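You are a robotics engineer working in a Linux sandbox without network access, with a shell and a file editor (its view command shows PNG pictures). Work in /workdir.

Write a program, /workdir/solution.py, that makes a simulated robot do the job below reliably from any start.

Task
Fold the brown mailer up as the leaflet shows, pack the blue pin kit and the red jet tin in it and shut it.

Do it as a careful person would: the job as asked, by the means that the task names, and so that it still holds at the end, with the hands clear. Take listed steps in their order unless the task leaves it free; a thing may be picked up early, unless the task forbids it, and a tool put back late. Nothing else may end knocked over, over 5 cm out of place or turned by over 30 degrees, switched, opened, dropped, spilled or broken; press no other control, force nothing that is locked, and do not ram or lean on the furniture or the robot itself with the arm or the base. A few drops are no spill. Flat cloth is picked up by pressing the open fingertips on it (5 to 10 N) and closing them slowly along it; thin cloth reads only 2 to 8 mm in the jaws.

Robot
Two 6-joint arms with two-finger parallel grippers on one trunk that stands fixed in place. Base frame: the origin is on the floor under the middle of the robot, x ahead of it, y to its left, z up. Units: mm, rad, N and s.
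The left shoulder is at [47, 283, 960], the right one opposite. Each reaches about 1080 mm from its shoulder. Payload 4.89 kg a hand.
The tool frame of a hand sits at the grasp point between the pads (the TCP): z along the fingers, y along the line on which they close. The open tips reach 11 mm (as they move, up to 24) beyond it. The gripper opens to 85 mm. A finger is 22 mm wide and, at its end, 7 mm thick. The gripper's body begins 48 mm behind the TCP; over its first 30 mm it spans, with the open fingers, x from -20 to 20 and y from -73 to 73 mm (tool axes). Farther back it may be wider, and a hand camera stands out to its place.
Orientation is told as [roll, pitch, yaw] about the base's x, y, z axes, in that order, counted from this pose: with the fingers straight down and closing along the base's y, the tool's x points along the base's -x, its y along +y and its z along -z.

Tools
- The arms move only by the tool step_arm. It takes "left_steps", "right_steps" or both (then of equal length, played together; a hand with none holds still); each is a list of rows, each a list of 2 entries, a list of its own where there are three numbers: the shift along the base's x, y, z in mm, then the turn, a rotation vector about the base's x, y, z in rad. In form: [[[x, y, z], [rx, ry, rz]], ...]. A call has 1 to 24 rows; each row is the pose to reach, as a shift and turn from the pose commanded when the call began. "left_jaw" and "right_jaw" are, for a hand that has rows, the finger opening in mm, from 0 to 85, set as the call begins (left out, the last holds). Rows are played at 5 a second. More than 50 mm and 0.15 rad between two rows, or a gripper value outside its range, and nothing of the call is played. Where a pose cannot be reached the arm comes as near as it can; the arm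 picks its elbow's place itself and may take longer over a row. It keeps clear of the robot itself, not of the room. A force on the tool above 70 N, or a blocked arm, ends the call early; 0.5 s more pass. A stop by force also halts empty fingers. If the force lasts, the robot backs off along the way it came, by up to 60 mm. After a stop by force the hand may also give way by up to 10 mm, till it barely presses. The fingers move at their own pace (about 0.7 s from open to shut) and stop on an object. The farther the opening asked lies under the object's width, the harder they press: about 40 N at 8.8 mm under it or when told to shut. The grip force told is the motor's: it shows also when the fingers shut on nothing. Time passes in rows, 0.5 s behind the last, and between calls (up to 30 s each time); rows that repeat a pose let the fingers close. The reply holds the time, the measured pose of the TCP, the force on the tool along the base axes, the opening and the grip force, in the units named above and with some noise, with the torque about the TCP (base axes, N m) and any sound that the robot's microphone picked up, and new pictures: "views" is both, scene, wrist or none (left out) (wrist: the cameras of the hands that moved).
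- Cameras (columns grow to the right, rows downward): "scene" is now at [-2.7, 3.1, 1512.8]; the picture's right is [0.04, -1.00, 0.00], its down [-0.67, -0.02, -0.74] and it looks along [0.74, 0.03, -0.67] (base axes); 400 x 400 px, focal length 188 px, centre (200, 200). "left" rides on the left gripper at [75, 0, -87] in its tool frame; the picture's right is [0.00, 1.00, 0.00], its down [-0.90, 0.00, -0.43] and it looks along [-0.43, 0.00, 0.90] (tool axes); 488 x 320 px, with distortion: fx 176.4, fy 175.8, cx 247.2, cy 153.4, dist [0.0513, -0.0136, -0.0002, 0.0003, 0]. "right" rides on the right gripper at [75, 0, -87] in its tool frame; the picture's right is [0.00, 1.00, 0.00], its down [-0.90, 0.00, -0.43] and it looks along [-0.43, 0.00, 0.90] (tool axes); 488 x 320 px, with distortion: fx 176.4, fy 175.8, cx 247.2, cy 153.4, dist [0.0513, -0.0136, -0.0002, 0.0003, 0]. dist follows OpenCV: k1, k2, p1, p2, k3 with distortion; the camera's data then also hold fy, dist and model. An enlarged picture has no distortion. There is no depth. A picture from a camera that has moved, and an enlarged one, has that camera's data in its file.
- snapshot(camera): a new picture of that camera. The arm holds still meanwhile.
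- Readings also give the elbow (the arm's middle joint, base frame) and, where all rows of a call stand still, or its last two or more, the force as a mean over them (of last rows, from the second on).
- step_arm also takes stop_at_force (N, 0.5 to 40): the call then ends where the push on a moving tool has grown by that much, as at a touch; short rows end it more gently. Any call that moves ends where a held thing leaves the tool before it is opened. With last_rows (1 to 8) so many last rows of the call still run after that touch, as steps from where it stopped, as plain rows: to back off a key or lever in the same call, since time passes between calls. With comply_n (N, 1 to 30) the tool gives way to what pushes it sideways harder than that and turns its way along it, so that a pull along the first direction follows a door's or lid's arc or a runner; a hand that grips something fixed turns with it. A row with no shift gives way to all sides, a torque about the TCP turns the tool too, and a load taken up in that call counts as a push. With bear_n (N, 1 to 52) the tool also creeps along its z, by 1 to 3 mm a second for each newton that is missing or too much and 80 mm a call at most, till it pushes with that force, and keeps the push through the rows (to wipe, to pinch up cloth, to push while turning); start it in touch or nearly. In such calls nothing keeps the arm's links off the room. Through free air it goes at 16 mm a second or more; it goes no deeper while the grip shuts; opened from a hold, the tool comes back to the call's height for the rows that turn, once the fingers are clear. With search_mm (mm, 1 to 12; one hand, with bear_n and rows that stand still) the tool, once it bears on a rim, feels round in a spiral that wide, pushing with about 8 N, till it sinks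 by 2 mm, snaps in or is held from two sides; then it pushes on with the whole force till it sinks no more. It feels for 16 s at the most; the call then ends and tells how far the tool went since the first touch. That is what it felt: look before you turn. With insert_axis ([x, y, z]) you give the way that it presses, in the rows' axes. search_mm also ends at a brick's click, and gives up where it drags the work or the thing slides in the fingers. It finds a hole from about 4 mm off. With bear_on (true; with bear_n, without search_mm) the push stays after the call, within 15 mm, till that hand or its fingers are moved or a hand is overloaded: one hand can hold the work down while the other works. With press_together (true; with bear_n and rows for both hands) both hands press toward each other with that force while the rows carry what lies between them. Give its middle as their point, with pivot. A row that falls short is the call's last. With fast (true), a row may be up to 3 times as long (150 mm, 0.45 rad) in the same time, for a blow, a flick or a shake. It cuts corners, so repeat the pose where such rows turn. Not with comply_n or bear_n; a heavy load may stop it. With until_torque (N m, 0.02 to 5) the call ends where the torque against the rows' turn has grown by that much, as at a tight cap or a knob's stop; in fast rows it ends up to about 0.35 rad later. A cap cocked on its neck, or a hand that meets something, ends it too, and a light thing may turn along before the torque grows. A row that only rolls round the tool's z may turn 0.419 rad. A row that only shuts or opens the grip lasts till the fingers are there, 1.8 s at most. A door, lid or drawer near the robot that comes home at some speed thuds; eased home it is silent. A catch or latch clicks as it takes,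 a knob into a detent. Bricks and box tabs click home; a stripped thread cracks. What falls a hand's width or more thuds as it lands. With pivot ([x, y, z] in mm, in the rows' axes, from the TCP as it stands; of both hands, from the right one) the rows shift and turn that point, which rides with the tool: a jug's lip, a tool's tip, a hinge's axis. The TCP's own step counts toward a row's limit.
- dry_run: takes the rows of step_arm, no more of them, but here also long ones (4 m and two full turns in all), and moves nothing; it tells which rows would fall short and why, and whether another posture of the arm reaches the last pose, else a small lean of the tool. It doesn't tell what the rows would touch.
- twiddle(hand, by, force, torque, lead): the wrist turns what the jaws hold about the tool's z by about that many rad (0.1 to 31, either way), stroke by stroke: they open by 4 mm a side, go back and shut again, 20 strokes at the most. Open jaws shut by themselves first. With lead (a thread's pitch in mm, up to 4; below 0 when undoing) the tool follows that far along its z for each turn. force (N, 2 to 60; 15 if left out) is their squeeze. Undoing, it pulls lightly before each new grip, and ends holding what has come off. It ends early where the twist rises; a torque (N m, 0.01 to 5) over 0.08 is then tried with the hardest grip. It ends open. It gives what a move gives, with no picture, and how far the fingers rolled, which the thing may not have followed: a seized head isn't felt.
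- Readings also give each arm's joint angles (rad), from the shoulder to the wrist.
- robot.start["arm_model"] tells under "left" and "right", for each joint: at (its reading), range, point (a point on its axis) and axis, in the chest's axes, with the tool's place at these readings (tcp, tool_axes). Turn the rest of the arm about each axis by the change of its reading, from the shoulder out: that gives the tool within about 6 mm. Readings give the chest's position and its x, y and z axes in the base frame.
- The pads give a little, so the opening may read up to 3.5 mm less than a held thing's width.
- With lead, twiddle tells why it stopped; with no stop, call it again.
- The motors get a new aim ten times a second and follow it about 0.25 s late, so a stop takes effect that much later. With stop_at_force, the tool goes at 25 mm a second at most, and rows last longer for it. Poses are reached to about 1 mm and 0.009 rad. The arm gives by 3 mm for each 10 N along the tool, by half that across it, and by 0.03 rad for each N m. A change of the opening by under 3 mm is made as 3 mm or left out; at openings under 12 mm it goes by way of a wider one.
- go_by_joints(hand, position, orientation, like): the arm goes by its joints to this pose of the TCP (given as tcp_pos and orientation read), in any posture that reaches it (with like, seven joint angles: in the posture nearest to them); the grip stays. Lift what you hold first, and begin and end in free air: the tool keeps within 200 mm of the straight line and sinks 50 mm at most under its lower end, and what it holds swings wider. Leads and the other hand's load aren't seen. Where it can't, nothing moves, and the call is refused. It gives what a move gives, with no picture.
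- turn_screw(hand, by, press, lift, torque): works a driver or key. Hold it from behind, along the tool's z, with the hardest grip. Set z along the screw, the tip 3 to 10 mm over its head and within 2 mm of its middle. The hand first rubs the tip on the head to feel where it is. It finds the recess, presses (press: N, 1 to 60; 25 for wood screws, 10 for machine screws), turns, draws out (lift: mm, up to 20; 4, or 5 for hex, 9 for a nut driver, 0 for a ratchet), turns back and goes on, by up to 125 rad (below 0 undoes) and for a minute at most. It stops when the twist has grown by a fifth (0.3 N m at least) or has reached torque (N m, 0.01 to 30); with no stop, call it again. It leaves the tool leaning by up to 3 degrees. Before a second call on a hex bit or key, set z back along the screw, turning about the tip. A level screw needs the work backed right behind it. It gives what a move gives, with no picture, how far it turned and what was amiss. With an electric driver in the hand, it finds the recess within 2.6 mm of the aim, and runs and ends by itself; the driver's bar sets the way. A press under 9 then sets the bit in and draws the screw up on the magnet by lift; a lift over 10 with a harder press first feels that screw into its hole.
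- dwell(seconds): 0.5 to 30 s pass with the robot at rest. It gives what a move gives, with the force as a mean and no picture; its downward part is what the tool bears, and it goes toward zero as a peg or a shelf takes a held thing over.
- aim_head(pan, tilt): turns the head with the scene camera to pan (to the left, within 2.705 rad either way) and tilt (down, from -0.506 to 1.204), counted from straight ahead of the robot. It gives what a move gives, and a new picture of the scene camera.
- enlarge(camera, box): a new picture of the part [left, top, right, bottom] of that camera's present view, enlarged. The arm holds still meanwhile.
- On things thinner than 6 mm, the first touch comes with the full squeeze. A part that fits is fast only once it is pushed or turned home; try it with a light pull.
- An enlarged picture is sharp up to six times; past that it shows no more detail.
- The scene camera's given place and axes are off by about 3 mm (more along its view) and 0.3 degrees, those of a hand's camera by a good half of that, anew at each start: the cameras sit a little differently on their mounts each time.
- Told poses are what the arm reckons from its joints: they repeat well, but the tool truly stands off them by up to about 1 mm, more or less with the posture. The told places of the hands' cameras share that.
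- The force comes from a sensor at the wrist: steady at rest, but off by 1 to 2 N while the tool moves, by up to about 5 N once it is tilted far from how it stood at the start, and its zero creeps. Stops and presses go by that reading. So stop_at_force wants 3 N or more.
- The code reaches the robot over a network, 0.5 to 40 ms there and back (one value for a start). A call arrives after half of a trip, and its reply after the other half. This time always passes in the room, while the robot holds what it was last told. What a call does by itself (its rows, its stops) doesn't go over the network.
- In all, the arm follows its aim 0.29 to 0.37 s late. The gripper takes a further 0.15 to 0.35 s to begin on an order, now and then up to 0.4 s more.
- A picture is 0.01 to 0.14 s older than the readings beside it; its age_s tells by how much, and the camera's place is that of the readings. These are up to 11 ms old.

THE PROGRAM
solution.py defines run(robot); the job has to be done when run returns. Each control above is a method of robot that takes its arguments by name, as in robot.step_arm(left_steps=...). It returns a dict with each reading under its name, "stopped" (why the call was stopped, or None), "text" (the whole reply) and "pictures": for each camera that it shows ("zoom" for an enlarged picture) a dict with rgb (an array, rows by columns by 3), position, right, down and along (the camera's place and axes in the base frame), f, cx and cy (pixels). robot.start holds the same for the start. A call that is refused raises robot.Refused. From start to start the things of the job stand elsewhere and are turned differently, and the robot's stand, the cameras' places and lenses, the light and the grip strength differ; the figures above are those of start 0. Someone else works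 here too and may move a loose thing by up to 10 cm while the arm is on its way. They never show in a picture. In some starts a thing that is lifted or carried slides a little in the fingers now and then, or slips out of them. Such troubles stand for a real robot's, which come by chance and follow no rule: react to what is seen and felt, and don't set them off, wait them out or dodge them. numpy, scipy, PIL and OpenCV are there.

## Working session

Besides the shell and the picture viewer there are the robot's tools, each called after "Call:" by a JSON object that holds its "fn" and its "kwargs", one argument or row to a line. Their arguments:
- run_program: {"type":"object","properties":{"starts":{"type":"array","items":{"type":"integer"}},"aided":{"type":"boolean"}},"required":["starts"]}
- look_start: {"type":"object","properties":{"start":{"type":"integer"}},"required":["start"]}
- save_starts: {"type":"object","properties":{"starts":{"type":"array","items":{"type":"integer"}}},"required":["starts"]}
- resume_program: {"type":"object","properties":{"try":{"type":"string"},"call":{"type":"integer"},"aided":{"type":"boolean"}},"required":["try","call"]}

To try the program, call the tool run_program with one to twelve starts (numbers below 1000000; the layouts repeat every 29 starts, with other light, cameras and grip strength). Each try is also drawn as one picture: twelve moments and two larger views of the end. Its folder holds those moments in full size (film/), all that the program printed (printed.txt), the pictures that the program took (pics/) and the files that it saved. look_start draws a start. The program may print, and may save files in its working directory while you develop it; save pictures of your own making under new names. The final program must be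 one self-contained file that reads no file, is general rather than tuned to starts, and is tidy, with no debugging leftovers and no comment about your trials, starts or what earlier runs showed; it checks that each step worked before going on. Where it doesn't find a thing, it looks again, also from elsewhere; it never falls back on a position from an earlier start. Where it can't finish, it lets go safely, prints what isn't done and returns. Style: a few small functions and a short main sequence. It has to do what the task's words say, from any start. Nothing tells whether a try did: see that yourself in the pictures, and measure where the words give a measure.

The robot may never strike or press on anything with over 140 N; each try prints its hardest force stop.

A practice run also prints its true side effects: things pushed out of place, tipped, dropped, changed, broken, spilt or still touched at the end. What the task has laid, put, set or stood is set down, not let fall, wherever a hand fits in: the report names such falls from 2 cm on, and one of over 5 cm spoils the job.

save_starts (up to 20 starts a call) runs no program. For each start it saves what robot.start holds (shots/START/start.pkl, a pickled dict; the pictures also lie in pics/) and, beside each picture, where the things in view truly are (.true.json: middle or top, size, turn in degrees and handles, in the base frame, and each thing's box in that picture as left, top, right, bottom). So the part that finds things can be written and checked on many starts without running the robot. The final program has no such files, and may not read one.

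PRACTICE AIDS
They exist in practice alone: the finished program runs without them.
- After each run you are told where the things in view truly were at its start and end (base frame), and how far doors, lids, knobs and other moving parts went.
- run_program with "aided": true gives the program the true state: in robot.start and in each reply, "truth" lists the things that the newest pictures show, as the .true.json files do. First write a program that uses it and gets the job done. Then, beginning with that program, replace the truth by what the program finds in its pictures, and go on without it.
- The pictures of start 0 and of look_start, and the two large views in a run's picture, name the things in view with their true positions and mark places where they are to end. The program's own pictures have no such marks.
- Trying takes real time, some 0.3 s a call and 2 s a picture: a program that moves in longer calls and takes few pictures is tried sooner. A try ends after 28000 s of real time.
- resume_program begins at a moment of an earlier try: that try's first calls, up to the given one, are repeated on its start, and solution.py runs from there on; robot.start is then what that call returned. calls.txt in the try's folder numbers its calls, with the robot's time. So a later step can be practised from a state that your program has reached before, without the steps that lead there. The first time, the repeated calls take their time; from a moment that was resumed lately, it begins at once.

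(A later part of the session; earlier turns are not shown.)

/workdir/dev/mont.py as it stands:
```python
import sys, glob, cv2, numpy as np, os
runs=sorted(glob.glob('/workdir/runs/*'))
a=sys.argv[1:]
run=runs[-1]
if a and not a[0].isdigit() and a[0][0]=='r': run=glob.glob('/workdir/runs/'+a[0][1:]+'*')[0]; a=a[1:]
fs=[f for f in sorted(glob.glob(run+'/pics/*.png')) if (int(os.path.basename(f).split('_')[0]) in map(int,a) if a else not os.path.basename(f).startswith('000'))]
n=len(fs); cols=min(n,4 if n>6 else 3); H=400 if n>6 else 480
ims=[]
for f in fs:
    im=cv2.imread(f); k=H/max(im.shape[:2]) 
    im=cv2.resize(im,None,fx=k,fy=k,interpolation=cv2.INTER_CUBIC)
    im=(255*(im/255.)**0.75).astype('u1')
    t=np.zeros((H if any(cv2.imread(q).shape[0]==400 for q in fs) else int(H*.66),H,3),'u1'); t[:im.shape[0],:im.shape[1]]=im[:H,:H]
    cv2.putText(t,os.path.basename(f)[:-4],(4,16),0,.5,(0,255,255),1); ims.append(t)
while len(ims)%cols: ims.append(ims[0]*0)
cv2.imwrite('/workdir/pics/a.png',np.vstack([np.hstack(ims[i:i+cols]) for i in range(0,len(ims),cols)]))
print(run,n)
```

View /workdir/pics/a.png

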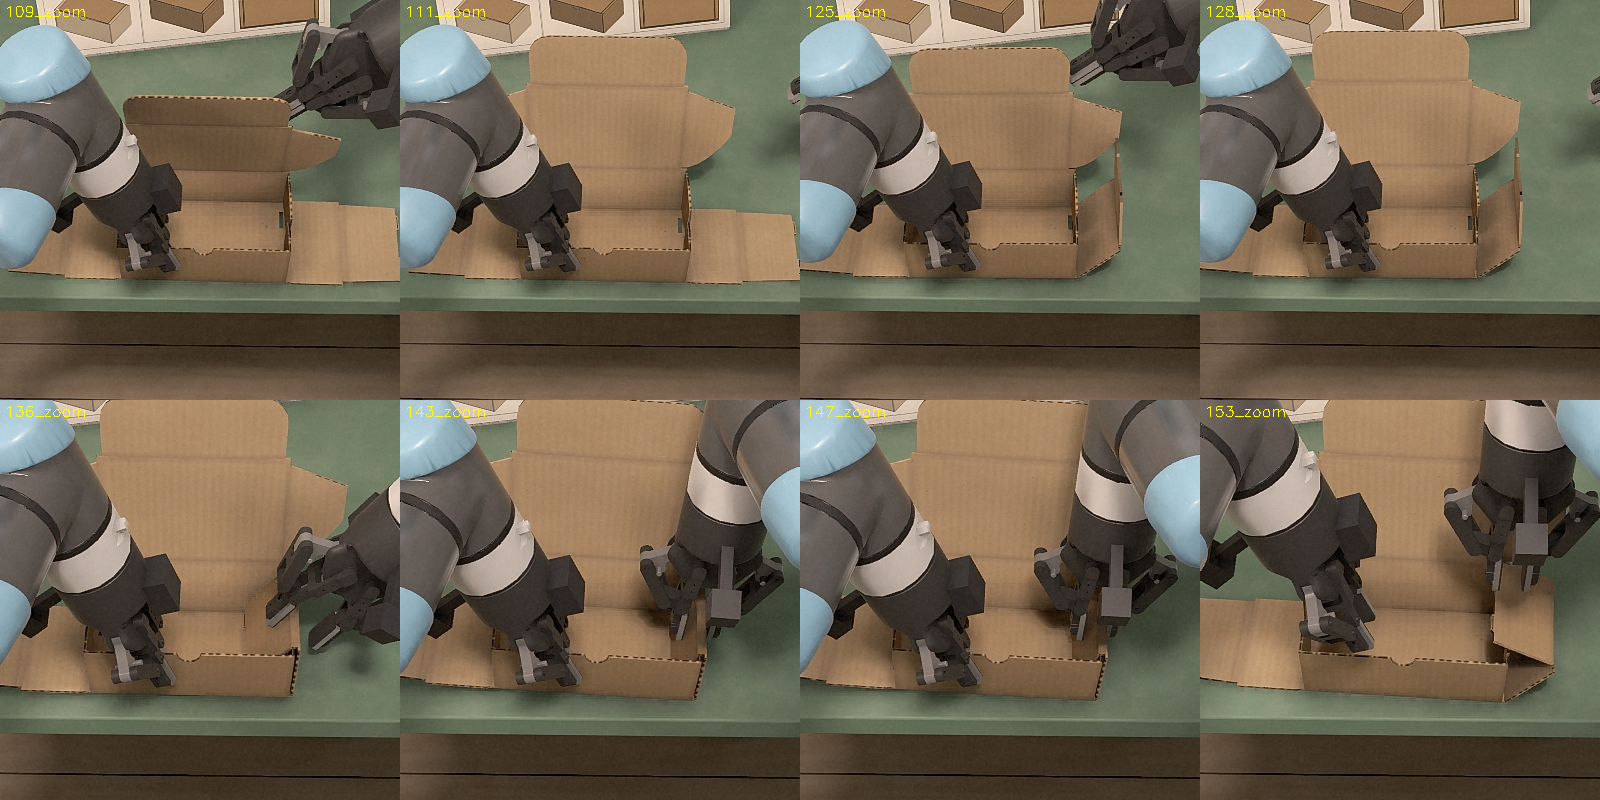

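```bash
cd /workdir/dev; ls; cat lib.py; cat st.py; cat e6.py; cat mk.sh; cat show.sh
```

```text
e1.py
e2.py
e3.py
e4.py
e5.py
e6.py
geo.py
lib.py
mk.sh
mock.py
model.py
mont.py
rect.py
show.sh
st.py
top.py
import numpy as np, cv2, pickle, re
from scipy.spatial.transform import Rotation as Rot
DOWN = np.diag([-1.0, 1.0, -1.0])
HANDS = ('left', 'right')
LOG = open('log.txt', 'w')
def log(*a):
    print(' '.join(map(str, a)).replace(', ', ','), file=LOG, flush=True)
def rot(axis, deg):
    a = np.array(dict(x=(1,0,0), y=(0,1,0), z=(0,0,1))[axis] if isinstance(axis, str) else axis, float)
    return Rot.from_rotvec(a / np.linalg.norm(a) * np.radians(deg)).as_matrix()
def r1(v): return [round(float(x), 1) for x in v]
def unit(v):
    v = np.asarray(v, float); return v / np.linalg.norm(v)
def aim(z, x):
    z = unit(z); x = np.asarray(x, float); x = unit(x - z * (x @ z))
    return np.column_stack([x, np.cross(z, x), z])
def reach(w):
    return float(np.sqrt(57.5 ** 2 - (w / 2 - 5.6) ** 2) - 33)
def nearest(line, p):
    best = None
    for (a, Ra), (b, Rb) in zip(line, line[1:]):
        t = np.clip((p - a) @ (b - a) / max((b - a) @ (b - a), 1e-9), 0, 1)
        q = a + t * (b - a)
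        if best is None or np.linalg.norm(q - p) < best[0]:
            best = np.linalg.norm(q - p), q, Rot.from_rotvec(t * Rot.from_matrix(Rb @ Ra.T).as_rotvec()).as_matrix() @ Ra
    return best[1:]
class Rig:
    def __init__(s, robot):
        s.robot = robot; s.last = robot.start; s.cmd = {}; s.n = 0
        s.jaw = {h: s.last[h + '_width'] for h in HANDS}
        s.o = np.zeros(3); s.M = np.eye(3); s.truth = {}
        for h in HANDS: s.sync(h)
        s.note(s.last)
    def set_frame(s, x, y, yaw): s.o = np.array([x, y, 740.]); s.M = rot('z', yaw)
    def pose(s, h):
        return np.array(s.last[h + '_tcp_pos'], float), Rot.from_euler('xyz', s.last[h + '_orientation']).as_matrix() @ DOWN
    def sync(s, h): s.cmd[h] = s.pose(h)
    def note(s, r):
        for t in r.get('truth') or []: s.truth[t['name'].replace('brown mailer ', '')] = t
        return r
    def frame_truth(s):
        t = s.truth['brown mailer']; s.o = np.array([t['centre'][0], t['centre'][1], 740.]); s.M = rot('z', t['yaw'])
    def W(s, p, R, w=0):
        """fingertip pose in the mailer frame -> TCP pose in the base frame"""
        R = s.M @ R
        return s.o + s.M @ np.asarray(p, float) - R[:, 2] * reach(w), R
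    def tip(s, h):
        p, R = s.pose(h)
        return s.M.T @ (p + R[:, 2] * reach(s.last[h + '_width']) - s.o)
    def by(s, h, d): return s.cmd[h][0] + s.M @ np.array(d, float), s.cmd[h][1]
    def force(s, h): return s.M.T @ np.array(s.last[h + '_wrist_force'])
    def move(s, left=None, right=None, step=30, turn=0.14, jaws=None, hold=0, tag='', **kw):
        paths = {h: [s.cmd[h]] + list(p) for h, p in zip(HANDS, (left, right)) if p}
        n = max(len(p) for p in paths.values())
        rows = {h: [] for h in paths}
        for i in range(1, n):
            seg = {}
            k = 1
            for h, p in paths.items():
                a, b = p[min(i - 1, len(p) - 1)], p[min(i, len(p) - 1)]
                rv = Rot.from_matrix(b[1] @ a[1].T).as_rotvec()
                seg[h] = a, b, rv
                k = max(k, int(np.ceil(np.linalg.norm(b[0] - a[0]) / step)), int(np.ceil(np.linalg.norm(rv) / turn)))
            for h, (a, b, rv) in seg.items():
                rows[h] += [(a[0] + (b[0] - a[0]) * j / k, Rot.from_rotvec(rv * j / k).as_matrix() @ a[1]) for j in range(1, k + 1)]
        for h in rows: rows[h] += [rows[h][-1]] * hold
        N = len(next(iter(rows.values())))
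        for i in range(0, N, 24):
            args = dict(kw); s.robot.__dict__.get('mock') and setattr(s.robot, 'rig', (s, tag))
            for h in rows:
                p0, R0 = s.cmd[h]
                args[h + '_steps'] = [[(p - p0).tolist(), Rot.from_matrix(R @ R0.T).as_rotvec().tolist()] for p, R in rows[h][i:i + 24]]
                if jaws and h in jaws: args[h + '_jaw'] = s.jaw[h] = jaws[h]
            r = s.last = s.note(s.robot.step_arm(**args)); s.n += 1
            for h in rows:
                line = [s.cmd[h]] + rows[h][i:i + 24]
                s.cmd[h] = line[-1]
                if 'bear_n' in kw: s.sync(h)
                elif r['stopped']: s.cmd[h] = nearest(line, s.pose(h)[0])
            extra = [l for l in r['text'].split('\n') if not l.startswith(('left_', 'right_', 'chest', 'head', 't:', 'pictures', 'stops so far'))]
            extra = [re.sub(r'(left|right) joints allow[^]]*\]|the force on the tool changed.*', '', l) for l in extra]
            log(s.n, tag, 't%.0f' % r['t'], *[(f"{h[0]}{r1(s.tip(h))} w{r[h+'_width']:.0f} " if h in rows else h[0]) + f"F{r1(s.force(h))}" for h in HANDS], *extra)
            if r['stopped']: break
        return r
    def joints(s, h, pose, **kw):
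        s.last = s.robot.go_by_joints(hand=h, position=pose[0].tolist(), orientation=Rot.from_matrix(pose[1] @ DOWN.T).as_euler('xyz').tolist(), **kw)
        s.n += 1; s.sync(h); log(s.n, 'joints', h, s.last[h + '_joint angles'], s.last['stopped'])
    def zoom(s, cam='scene', at=(0, 40, 30), half=260, tag=''):
        if cam == 'scene':
            p = s.robot.start['pictures'].get('scene') if 'scene' in s.robot.start['pictures'] else None
            if p is None or 'rgb' not in p:
                if not hasattr(s, 'sc'): s.sc = s.robot.snapshot(camera='scene')['pictures']['scene']; s.n += 1
                p = s.sc
            d = s.o + s.M @ np.array(at, float) - p['position']; z = d @ p['along']
            u, v, k = p['cx'] + p['f'] * (d @ p['right']) / z, p['cy'] + p['f'] * (d @ p['down']) / z, p['f'] * half / z
            r = s.robot.enlarge(camera='scene', box=[int(u - k), int(v - k), int(u + k), int(v + k)])
        elif half < 150:
            r = s.robot.enlarge(camera=cam, box=[int(247 - half), int(182 - half * .655), int(247 + half), int(182 + half * .655)])
        else:
            r = s.robot.snapshot(camera=cam)
        s.n += 1; s.note(r)
        T = {t['name'].replace('brown mailer ', ''): t for t in r.get('truth') or []}
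        m = T.get('brown mailer')
        log(s.n, 'PIC', tag, ' '.join(''.join(w[0] for w in k.split()) + '=%.0f' % t['now'] for k, t in sorted(T.items()) if abs(t.get('now', 0)) > 1.5),
            m and (r1(s.M.T @ (np.array(m['centre']) - s.o)), m['yaw'], m['tilt']))
        return r
def tool(lean=(0, 0), cam=(0, -1)):
    """lean: degrees by which the body leans toward +u, +v; cam: side of the camera"""
    a = np.hypot(*lean)
    R = aim((0, 0, -1), (cam[0], cam[1], 0))
    return R if a == 0 else rot((-lean[1], lean[0], 0), a) @ R
def low(R, w=0):
    """how far the lowest corner of the fingertips lies under their middle"""
    return 11 * abs(R[2, 0]) + (7 + w / 2) * abs(R[2, 1])

U, V, Z = np.eye(3)
HAND = {1: 'right', -1: 'left'}
def finger_outline():
    d = np.arange(0, 90, 2.0)
    hx = np.interp(d, [0, 36, 40], [11, 11, 19.5])
    hy = np.interp(d, [0, 16, 18, 37, 51, 88], [7.3, 7.3, 7.3, 7.3, 31, 61])
    by = np.interp(d, [0, 16, 18, 37, 51, 88], [7.3, 7.3, 14, 16, 31, 61])
    P = np.vstack([np.c_[hx, np.minimum(hy, 20), -d], np.c_[0 * d + 8, by, -d]])
    return np.vstack([P * (a, b, 1) for a in (1, -1) for b in (1, -1)])
FINGER = finger_outline()
def behind(hinge, flat, up, length, angle, radius, R):
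    """fingertip place at which the shut fingers hold a panel at this angle"""
    a = np.radians(angle)
    d, n = np.cos(a) * flat + np.sin(a) * up, np.cos(a) * up - np.sin(a) * flat
    P = FINGER @ R.T
    P = P[radius + P @ d < length]
    return np.asarray(hinge) + radius * d - n * ((P @ n).max() + 1.5)
def ramp(a, xs, *ys): return [float(np.interp(a, xs, y)) for y in ys]
def touch(g, h, depth=25, tag='touch'):
    return g.move(**{h: [g.by(h, (0, 0, -depth))]}, step=2, stop_at_force=4, tag=tag)
def pin(g, h, press):
    touch(g, h); g.move(**{h: [g.by(h, (0, 0, -press))]}, hold=1, tag='pinned')
MOCK = lambda g: g.robot.__dict__.get('mock')
def state(g, **k):
    g.state = {**getattr(g, 'state', {}), **k}
def pull(g, x, y, yaw):
    W = g.W; R = tool()
    g.move(**{HAND[s]: [W((195 * s, 75, 150), R), W((195 * s, 75, 10), R)] for s in HAND}, jaws={'left': 0, 'right': 0}, step=40, hold=1)
    z = {}
    for s, h in HAND.items():
        touch(g, h); z[s] = g.tip(h)[2] + 0.4
    a = {s: [W((195 * s, 75, z[s]), R), W((195 * s, 63.5, z[s]), R)] for s in HAND}
    g.set_frame(x, y, yaw)
    g.move(**{HAND[s]: a[s] + [W((195 * s, 63.5, z[s]), R)] for s in HAND}, step=8, hold=1, tag='pull')
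    g.move(**{HAND[s]: [W((195 * s, 70, 10), R), W((195 * s, 70, 130), R)] for s in HAND})
def front_wall(g):
    W = g.W; RP = tool((-35, 10)); state(g, fw=0)
    def at(a):
        lu, lv = ramp(a, [0, 60, 130], [10, 25, 35], [-50, -40, -5]); R = tool((lu, lv))
        return W(behind((30, -56.5, 1.5), -V, Z, 62, a, ramp(a, [0, 60], [57, 46])[0], R), R)
    p, R = at(-8)
    g.move(left=[W((-5, 22, 100), RP), W((-5, 22, 16), RP)], right=[(p + g.M @ (0, -40, 160), R), (p + g.M @ (0, -40, 20), R), (p + g.M @ (0, -30, 0), R), (p, R)], step=35, tag='ready')
    g.move(left=[pinned(g, -5, 22, RP, 24)], step=4, hold=1, tag='pinned'); state(g, fw=None)
    g.move(right=[at(a) for a in range(0, 41, 5)], tag='scoop')
    g.move(right=[at(a) for a in range(50, 151, 10)], hold=1, tag='over'); g.zoom(half=200)
    for a in (155, 160): g.move(right=[at(a)], hold=1, tag='more'); g.zoom(half=200)
    g.robot.dwell(seconds=6); g.n += 1
    g.move(right=[at(a) for a in range(140, 69, -10)] + [W((60, -100, 110), tool((25, -20)))], tag='release'); state(g, fw=86)
    g.move(left=[g.by('left', (0, 0, 20)), W((-30, 10, 110), RP)], tag='unpin'); g.zoom(half=200, tag='free')
def held(g, s, pitch=0, roll=0, up=0):
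    """pose of the hand of side s on the front wall, the other side rolled up"""
    R = rot('y', 20 * s) @ tool(cam=(s, 0)); c = np.array([98.0 * s, -56.5, 1.5]); T = rot('y', roll * s) @ rot('x', pitch)
    return g.W(c + T @ np.array([-63.0 * s, 0, 30 + up]), T @ R)
def take_front(g, s, park):
    h = HAND[s]
    g.move(**{h: [held(g, s, 5, up=75)], HAND[-s]: park}, jaws={h: 40, HAND[-s]: 0}, step=35, tag='over wall')
    g.move(**{h: [held(g, s, 5)]}, step=20, tag='down')
    g.move(**{h: [held(g, s, 5)]}, jaws={h: 0}, hold=3, tag='grip')
def leave_front(g, s, pitch=5):
    h = HAND[s]
    g.move(**{h: [held(g, s, pitch)]}, jaws={h: 24}, hold=2)
    g.move(**{h: [held(g, s, pitch, up=70)]}, tag='off')
def pinned(g, u, v, R, force): return g.W((u, v, 1 + low(R) - force * 0.45), R)
def back_wall(g):
    W = g.W; RS = tool((72, 0)); RB = tool((45, 25)); H = np.array([75, 56.5, 1.5])
    def lift(a):
        an = np.radians(a); d, n = np.array([0, np.cos(an), np.sin(an)]), np.array([0, -np.sin(an), np.cos(an)])
        return W(H + (-13, 0, 0) + ramp(a, [16, 60], [196, 184])[0] * d - n * 14, tool((ramp(a, [20, 60], [72, 50])[0], 0)))
    def push(a, r): return W(behind(H, V, Z, 63 if r < 63 else 230, a, r, RB), RB)
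    if not getattr(g, 'skip', 0): take_front(g, -1, [W((125, 248, 110), RS), W((125, 248, 55), RS)])
    else: g.move(right=[W((125, 248, 60), tool((50, 0))), W((125, 248, 55), RS)])
    for a in (64,):
        g.move(left=[held(g, -1, a)], step=4, turn=0.06, hold=1, tag='tip')
    g.move(right=[W((105, 248, 42), RS), lift(16)], step=15, tag='under lid')
    g.move(left=[held(g, -1, -4)], step=4, turn=0.06, tag='level')
    leave_front(g, -1, -4)
    RP = tool((-15, -13))
    g.move(left=[W((40, -15, 95), RP), W((45, -17, 25), RP)], jaws={'left': 0}, tag='to pin')
    g.move(left=[pinned(g, 45, -19, RP, 22)], step=3, hold=1, tag='pinned'); state(g, bw=None)
    g.move(right=[lift(a) for a in range(20, 61, 4)], tag='lid up')
    g.move(right=[lift(a) for a in range(64, 97, 4)], tag='lid up')
    g.move(right=[push(96, 170), push(96, 50)], step=15, tag='slide')
    g.move(right=[push(a, 47) for a in range(100, 151, 5)], hold=1, tag='over')
    for a in (156, 162): g.move(right=[push(a, 47)], hold=1, tag='more'); g.zoom(half=250)
    g.robot.dwell(seconds=6); g.n += 1
    g.move(right=[push(a, 47) for a in range(140, 79, -10)] + [W((110, 85, 40), RB), W((190, 100, 90), RB)], tag='release'); g.zoom(half=300, tag='free'); state(g, bw=79, l=-27, fw=81)
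def ears(g, s):
    W = g.W; h, o = HAND[s], HAND[-s]; RP = tool((-10 * s, -5)); R = tool((52 * s, 0))
    def at(e, a): return W(behind((95 * s, 60 * e, 22), s * U, -e * V, 52, a, ramp(a, [0, 80], [41, 35])[0], R), R)
    out = lambda v, z: W((175 * s, v, z), R)
    g.move(**{h: [g.by(h, (0, 0, 110 - g.tip(h)[2])), out(0, 110)], o: [g.by(o, (0, 0, 110 - g.tip(o)[2]))]})
    g.move(**{o: [W((-15 * s, 0, 110), RP), W((-15 * s, 0, 16), RP)], h: [out(0, 110)]}, jaws={h: 0, o: 0}, tag='to pin')
    g.move(**{o: [pinned(g, -15 * s, 0, RP, 20)]}, step=4, hold=1, tag='pinned')
    for e, n in ((-1, 'fe'), (1, 'be')):
        g.move(**{h: [out(85 * e, 80), out(85 * e, 30), at(e, -18)]}, tag='to ear'); state(g, **{h[0] + n: None})
        g.move(**{h: [at(e, a) for a in range(0, 91, 10)]}, tag='ear')
        g.move(**{h: [at(e, a) for a in range(100, 161, 11)]}, hold=1, tag='ear over')
        g.robot.dwell(seconds=5); g.n += 1
        g.move(**{h: [at(e, a) for a in range(145, 59, -15)] + [out(20 * e, 40), out(20 * e, 100)]}, tag='ear back'); state(g, **{h[0] + n: 82})
    g.move(**{o: [g.by(o, (0, 0, 30))]}); g.zoom(half=200, tag='ears')
def nudge(g, s, to, start=40):
    W = g.W; h = HAND[s]; R = tool((50 * s, 0))
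    def at(a, u=66):
        an = np.radians(a); r = ramp(a, [40, 90], [138, 126])[0]
        return W((u * s, 58 + r * np.cos(an) + 13 * np.sin(an), 64 + r * np.sin(an) - 13 * np.cos(an)), R)
    g.move(**{h: [W((175 * s, 60, 190), R), at(start, 125), at(start)]}, step=35)
    g.move(**{h: [at(a) for a in np.linspace(start, to, 10)]}, hold=10 if to > 100 else 1, tag='nudge'); g.zoom(half=240)
    g.move(**{h: [at(a) for a in np.linspace(to, 60, 8)] + [at(60, 125), W((190 * s, 40, 190), R)]}, step=35); g.zoom(half=240)
def side(g, s):
    W = g.W; h, o = HAND[s], HAND[-s]; R = tool((50 * s, 0))
    def lift(a, r=116):
        an = np.radians(a); gap = ramp(a, [0, 50], [10, 7])[0]
        return W((s * (98.2 + r * np.cos(an) + gap * np.sin(an)), 0, max(8, 1.5 + r * np.sin(an) - gap * np.cos(an))), R)
    def jaw(lean, z, w, out=1.5):
        a = np.radians(lean)
        return W((s * (99.7 + out - w / 2 * np.cos(a)), 0, z + w / 2 * np.sin(a)), tool((lean * s, 0)), w)
    g.move(**{k: [g.by(k, (0, 0, 120 - g.tip(k)[2]))] for k in HANDS})
    take_front(g, -s, [W((200 * s, 0, 130), R)])
    if s > 0: nudge(g, s, 115); state(g, l=-10, bw=84)
    state(g, **{h[0] + 'ow': None})
    g.move(**{h: [W((255 * s, 0, 100), R), W((255 * s, 0, 30), R)]})
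    g.move(**{o: [held(g, -s, 4, 10)]}, step=4, turn=0.04, hold=1, tag='tip')
    g.move(**{h: [W((245 * s, 0, 9), R), lift(0)]}, step=12, tag='under')
    g.move(**{o: [held(g, -s, 4)], h: [lift(14)]}, step=4, turn=0.04, tag='level')
    g.move(**{h: [lift(a) for a in range(20, 86, 5)]}, tag='flap up')
    def crease(a):
        R = tool((ramp(a, [0, 100], [50, 25])[0] * s, 0))
        return W(behind((s * ramp(a, [0, 100], [99.5, 96])[0], 0, 66), Z, -s * U, 60, a, 45, R), R)
    g.move(**{h: [crease(a) for a in range(0, 101, 10)]}, tag='crease'); g.zoom(half=200)
    g.move(**{h: [crease(a) for a in range(90, 19, -14)] + [W((135 * s, 0, 135), R)]}, tag='back'); g.zoom(half=240)
    nudge(g, s, 92, 52)
    g.move(**{h: [W((190 * s, 0, 120), R), jaw(58, 50, 0, 75)]})
    g.move(**{h: [jaw(58, 30, 62, 70)]}, jaws={h: 62}, hold=1)
    g.move(**{h: [jaw(58, 39, 62, 20), jaw(58, 39, 62)]}, step=6, tag='spread')
    g.move(**{h: [jaw(48.6, 21, 62)]}, step=4, tag='roll'); g.zoom(half=200)
    for w, a, z in ((54, 42, 22), (46, 34, 22.5), (38, 26.5, 22.5), (30.5, 18, 21.5), (23, 10, 21), (17, 4, 19)):
        g.move(**{h: [jaw(a, z, w)]}, jaws={h: w}, turn=0.08, hold=1, tag='close')
        if w in (46, 30.5, 17): g.zoom(half=200)
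    g.move(**{h: [jaw(0, 13, 12.5, 0)]}, jaws={h: 12.5}, hold=1, tag='close'); g.zoom(half=200)
    g.move(**{h: [jaw(0, 12, 9.7, 0)]}, jaws={h: 0}, hold=3, tag='pinch'); g.zoom(half=200)
    g.move(**{h: [jaw(0, 13, 9.7, 0)]}, jaws={h: 20}, hold=2, tag='open')
    for _ in range(2):
        if not g.move(**{h: [jaw(0, 100, 9.7, 0)]}, tag='up')['stopped']: break
    pass; state(g, **{h[0] + k: 90 for k in ('ow', 'wt', 'iw')})
    leave_front(g, -s); g.zoom(half=200, tag='free')
def run(robot):
    g = Rig(robot); g.set_frame(632, -1, -91); state(g, bw=82, l=-27, fw=77, rfe=90, lfe=90, rbe=90, lbe=90)
    if MOCK(g): g.move(right=[g.W((15, 0, 25), tool((10, -5)))], left=[g.W((-185, 130, 110), tool((-60, 0)))], jaws=dict(left=0, right=0))
    else: g.zoom(); g.frame_truth()
    side(g, 1)
    if MOCK(g): side(g, -1)
#!/bin/bash
cd /workdir/dev; cat lib.py "$@" > ../solution.py
#!/bin/bash
# show.sh [first log line] [first picture index]
cd /workdir; date; R=$(ls -d runs/* | tail -1)
python3 - "$R" "${2:-0}" <<'P'
import glob,os,subprocess,sys
fs=[os.path.basename(f).split('_')[0] for f in sorted(glob.glob(sys.argv[1]+'/pics/*.png')) if not os.path.basename(f).startswith('000')]
k=sys.argv[2]
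fs=[fs[int(i)] for i in k.split(',')] if ',' in k else fs[int(k):]
subprocess.run(['python3','dev/mont.py']+fs)
P
tail -n +${1:-1} $R/log.txt | cut -c1-260
```

```bash
cd /workdir; ls runs; cat runs/022*/log.txt | tail -70; cat dev/e5.py
```

```text
002_start1
003_start0
005_start2
006_start2
007_start2
008_start2
009_start2
010_start2
011_start2
012_start12
013_start2
014_start2
015_start2
016_start2
017_start2
018_start2
019_start2
020_start2
021_start2
022_start2
2 PIC  bw=82 fw=78 lbe=84 lfe=89 l=-26 rbe=85 rfe=89 ([-0.0,1.0,1.0],-91.0,0)
3  t178 l[-189.8,126.3,119.9] w0 F[-0.5,-0.5,1.5] r[12.8,-0.6,120.2] w0 F[-0.1,0.7,-0.4]  
4 over wall t181 l[-35.6,-65.6,107.7] w40 F[-0.8,-0.8,0.6] r[200.0,-0.0,130.0] w0 F[1.5,-0.8,0.3]  
5 down t183 l[-35.5,-59.6,33.0] w40 F[0.2,-0.8,1.2] rF[1.5,-0.9,0.5] 
6 grip t185 l[-34.9,-59.5,31.3] w3 F[-0.3,-0.4,1.1] rF[1.4,-0.7,0.5] 
7  t187 lF[0.4,-0.5,1.5] r[65.8,171.9,142.9] w0 F[1.5,-1.0,0.8] 
8 nudge t192 lF[-0.5,-1.8,0.8] r[66.5,16.6,183.7] w0 F[1.6,0.6,0.6] 
9 PIC  bw=92 fw=92 lbe=84 lfe=89 l=12 rbe=85 rfe=89 ([1.0,-1.0,9.0],-91.0,8)
10  t195 lF[-0.7,-0.4,0.4] r[189.8,39.8,190.3] w0 F[1.5,-0.7,0.0] 
11 PIC  bw=84 fw=85 lbe=84 lfe=89 rbe=85 rfe=89 ([0.0,0.0,2.0],-91.0,0)
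12  t198 lF[0.0,-0.5,0.4] r[255.1,0.3,30.7] w0 F[1.5,-0.7,0.9] 
13 tip t200 l[-41.6,-58.7,42.1] w3 F[0.3,0.1,2.1] rF[1.6,-0.9,0.8] 
14 under t201 lF[0.5,-0.4,1.6] r[214.2,-0.4,8.5] w0 F[2.0,-0.8,0.4] 
15 level t204 l[-35.1,-59.9,31.6] w3 F[-0.7,-0.1,0.5] r[213.6,-0.5,20.9] w0 F[1.7,-0.9,-0.2]  
16 flap up t207 lF[-1.6,-1.0,-0.4] r[115.8,-0.5,116.9] w0 F[2.7,-0.8,0.6] 
17 crease t210 lF[-1.1,-1.6,-3.1] r[51.3,0.8,67.0] w0 F[2.0,0.8,5.7] 
18 PIC  bw=83 fw=83 lbe=84 lfe=89 rbe=94 rfe=94 riw=22 row=91 rwt=83 ([-13.0,-2.2,5.0],-91.0,3)
19 back t212 lF[-0.3,-0.6,0.4] r[134.8,0.0,135.0] w0 F[1.8,-1.3,0.5] 
20 PIC  bw=83 fw=83 lbe=84 lfe=89 low=2 rbe=85 rfe=89 riw=8 row=46 rwt=41 ([-13.0,-1.2,7.0],-91.0,3)
21  t215 lF[-0.3,-0.4,0.6] r[66.6,151.1,162.6] w0 F[2.0,-0.6,0.4] 
22 nudge t218 lF[-0.5,-0.8,0.3] r[65.9,66.9,190.6] w0 F[1.5,0.0,0.6] 
23 PIC  bw=91 fw=84 lbe=84 lfe=89 rbe=88 rfe=89 riw=8 ([-13.0,-1.2,7.0],-91.0,3)
24  t221 lF[-0.2,-0.3,1.1] r[189.9,40.1,190.3] w0 F[1.6,-0.6,0.5] 
25 PIC  bw=85 fw=83 lbe=84 lfe=89 low=2 rbe=85 rfe=89 riw=8 row=46 ([-13.0,-1.2,7.0],-91.0,3)
26  t223 lF[-0.5,-0.3,0.4] r[174.7,-0.2,50.4] w0 F[1.6,-0.8,0.8] 
27  t224 lF[-0.5,-0.6,0.7] r[153.2,-0.3,56.4] w62 F[2.7,-0.9,0.6] 
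28 spread t227 lF[-0.7,-0.4,1.1] r[85.5,-0.1,65.3] w62 F[3.0,-1.2,0.8] 
29 roll t229 lF[-0.0,0.6,-0.5] r[81.2,-0.5,45.4] w63 F[2.3,-1.1,4.2] 
30 PIC  bw=84 fw=83 lbe=84 lfe=89 low=2 rbe=89 rfe=89 riw=15 row=86 rwt=87 ([-13.0,-1.2,6.0],-91.0,3)
31 close t230 lF[0.6,0.7,-3.3] r[81.9,-0.5,43.0] w55 F[-0.3,-1.4,6.7] 
32 close t232 lF[0.6,0.4,-3.2] r[82.4,-0.3,37.1] w46 F[-0.7,-1.1,5.2] 
33 PIC  bw=84 fw=83 lbe=84 lfe=89 rbe=89 rfe=89 riw=54 row=88 rwt=88 ([-14.0,-2.2,4.0],-91.0,3)
34 close t233 lF[3.3,1.5,-3.9] r[83.4,0.2,33.6] w40 F[-2.8,-0.7,6.9] 
35 close t234 lF[5.3,1.8,-4.6] r[84.6,0.7,30.5] w32 F[-5.8,-0.2,8.0] 
36 PIC  bw=84 fw=84 lbe=84 lfe=89 rbe=89 rfe=89 riw=74 row=89 rwt=90 ([-13.0,-1.2,5.0],-91.0,2)
37 close t236 lF[11.0,2.8,-6.3] r[84.8,0.1,30.6] w26 F[-13.1,-3.6,16.6] 
38 close t238 lF[15.6,4.4,-6.9] r[84.9,0.0,31.0] w21 F[-17.3,-5.3,22.9] 
39 PIC  bw=84 fw=84 lbe=84 lfe=89 rbe=89 rfe=89 riw=75 row=89 rwt=90 ([-9.0,-0.2,6.0],-92.0,3)
40 close t239 lF[17.2,4.5,-8.2] r[83.9,0.4,30.5] w19 F[-20.1,-6.7,35.3] 
41 PIC  bw=84 fw=85 lbe=84 lfe=89 rbe=89 rfe=89 riw=75 row=89 rwt=89 ([-8.0,-0.1,6.0],-92.0,3)
42 pinch t240 lF[17.8,5.3,-8.5] r[84.4,0.5,30.5] w19 F[-22.5,-6.8,37.5] 
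43 PIC  bw=84 fw=85 lbe=84 lfe=89 rbe=89 rfe=89 riw=76 row=89 rwt=88 ([-8.0,-0.1,6.0],-92.0,3)
44 open t242 lF[19.2,5.1,-7.6] r[85.8,0.7,24.4] w24 F[-21.7,-2.8,22.1] 
45 up t244 lF[17.1,2.3,12.1] r[89.8,-2.3,95.8] w22 F[-16.0,-1.4,-10.1] 
46  t247 l[-34.7,-60.5,32.2] w24 F[-0.0,0.1,0.8] rF[0.1,0.4,-0.9] 
47 off t248 l[-34.7,-66.2,101.4] w24 F[-0.2,-0.3,-0.1] rF[0.1,-0.1,-0.5] 
48 PIC free bw=83 fw=84 lbe=84 lfe=88 rbe=86 rfe=87 riw=55 row=50 rwt=52 ([2.0,1.0,1.0],-94.0,0)
def run(robot):
    g = Rig(robot); g.frame_truth()
    pull(g, 628, 0, -90); g.zoom()
    up = (lambda: 0) if MOCK(g) else g.frame_truth
    up(); front_wall(g); up(); back_wall(g); up(); ears(g, 1); ears(g, -1); up(); side(g, 1)
```

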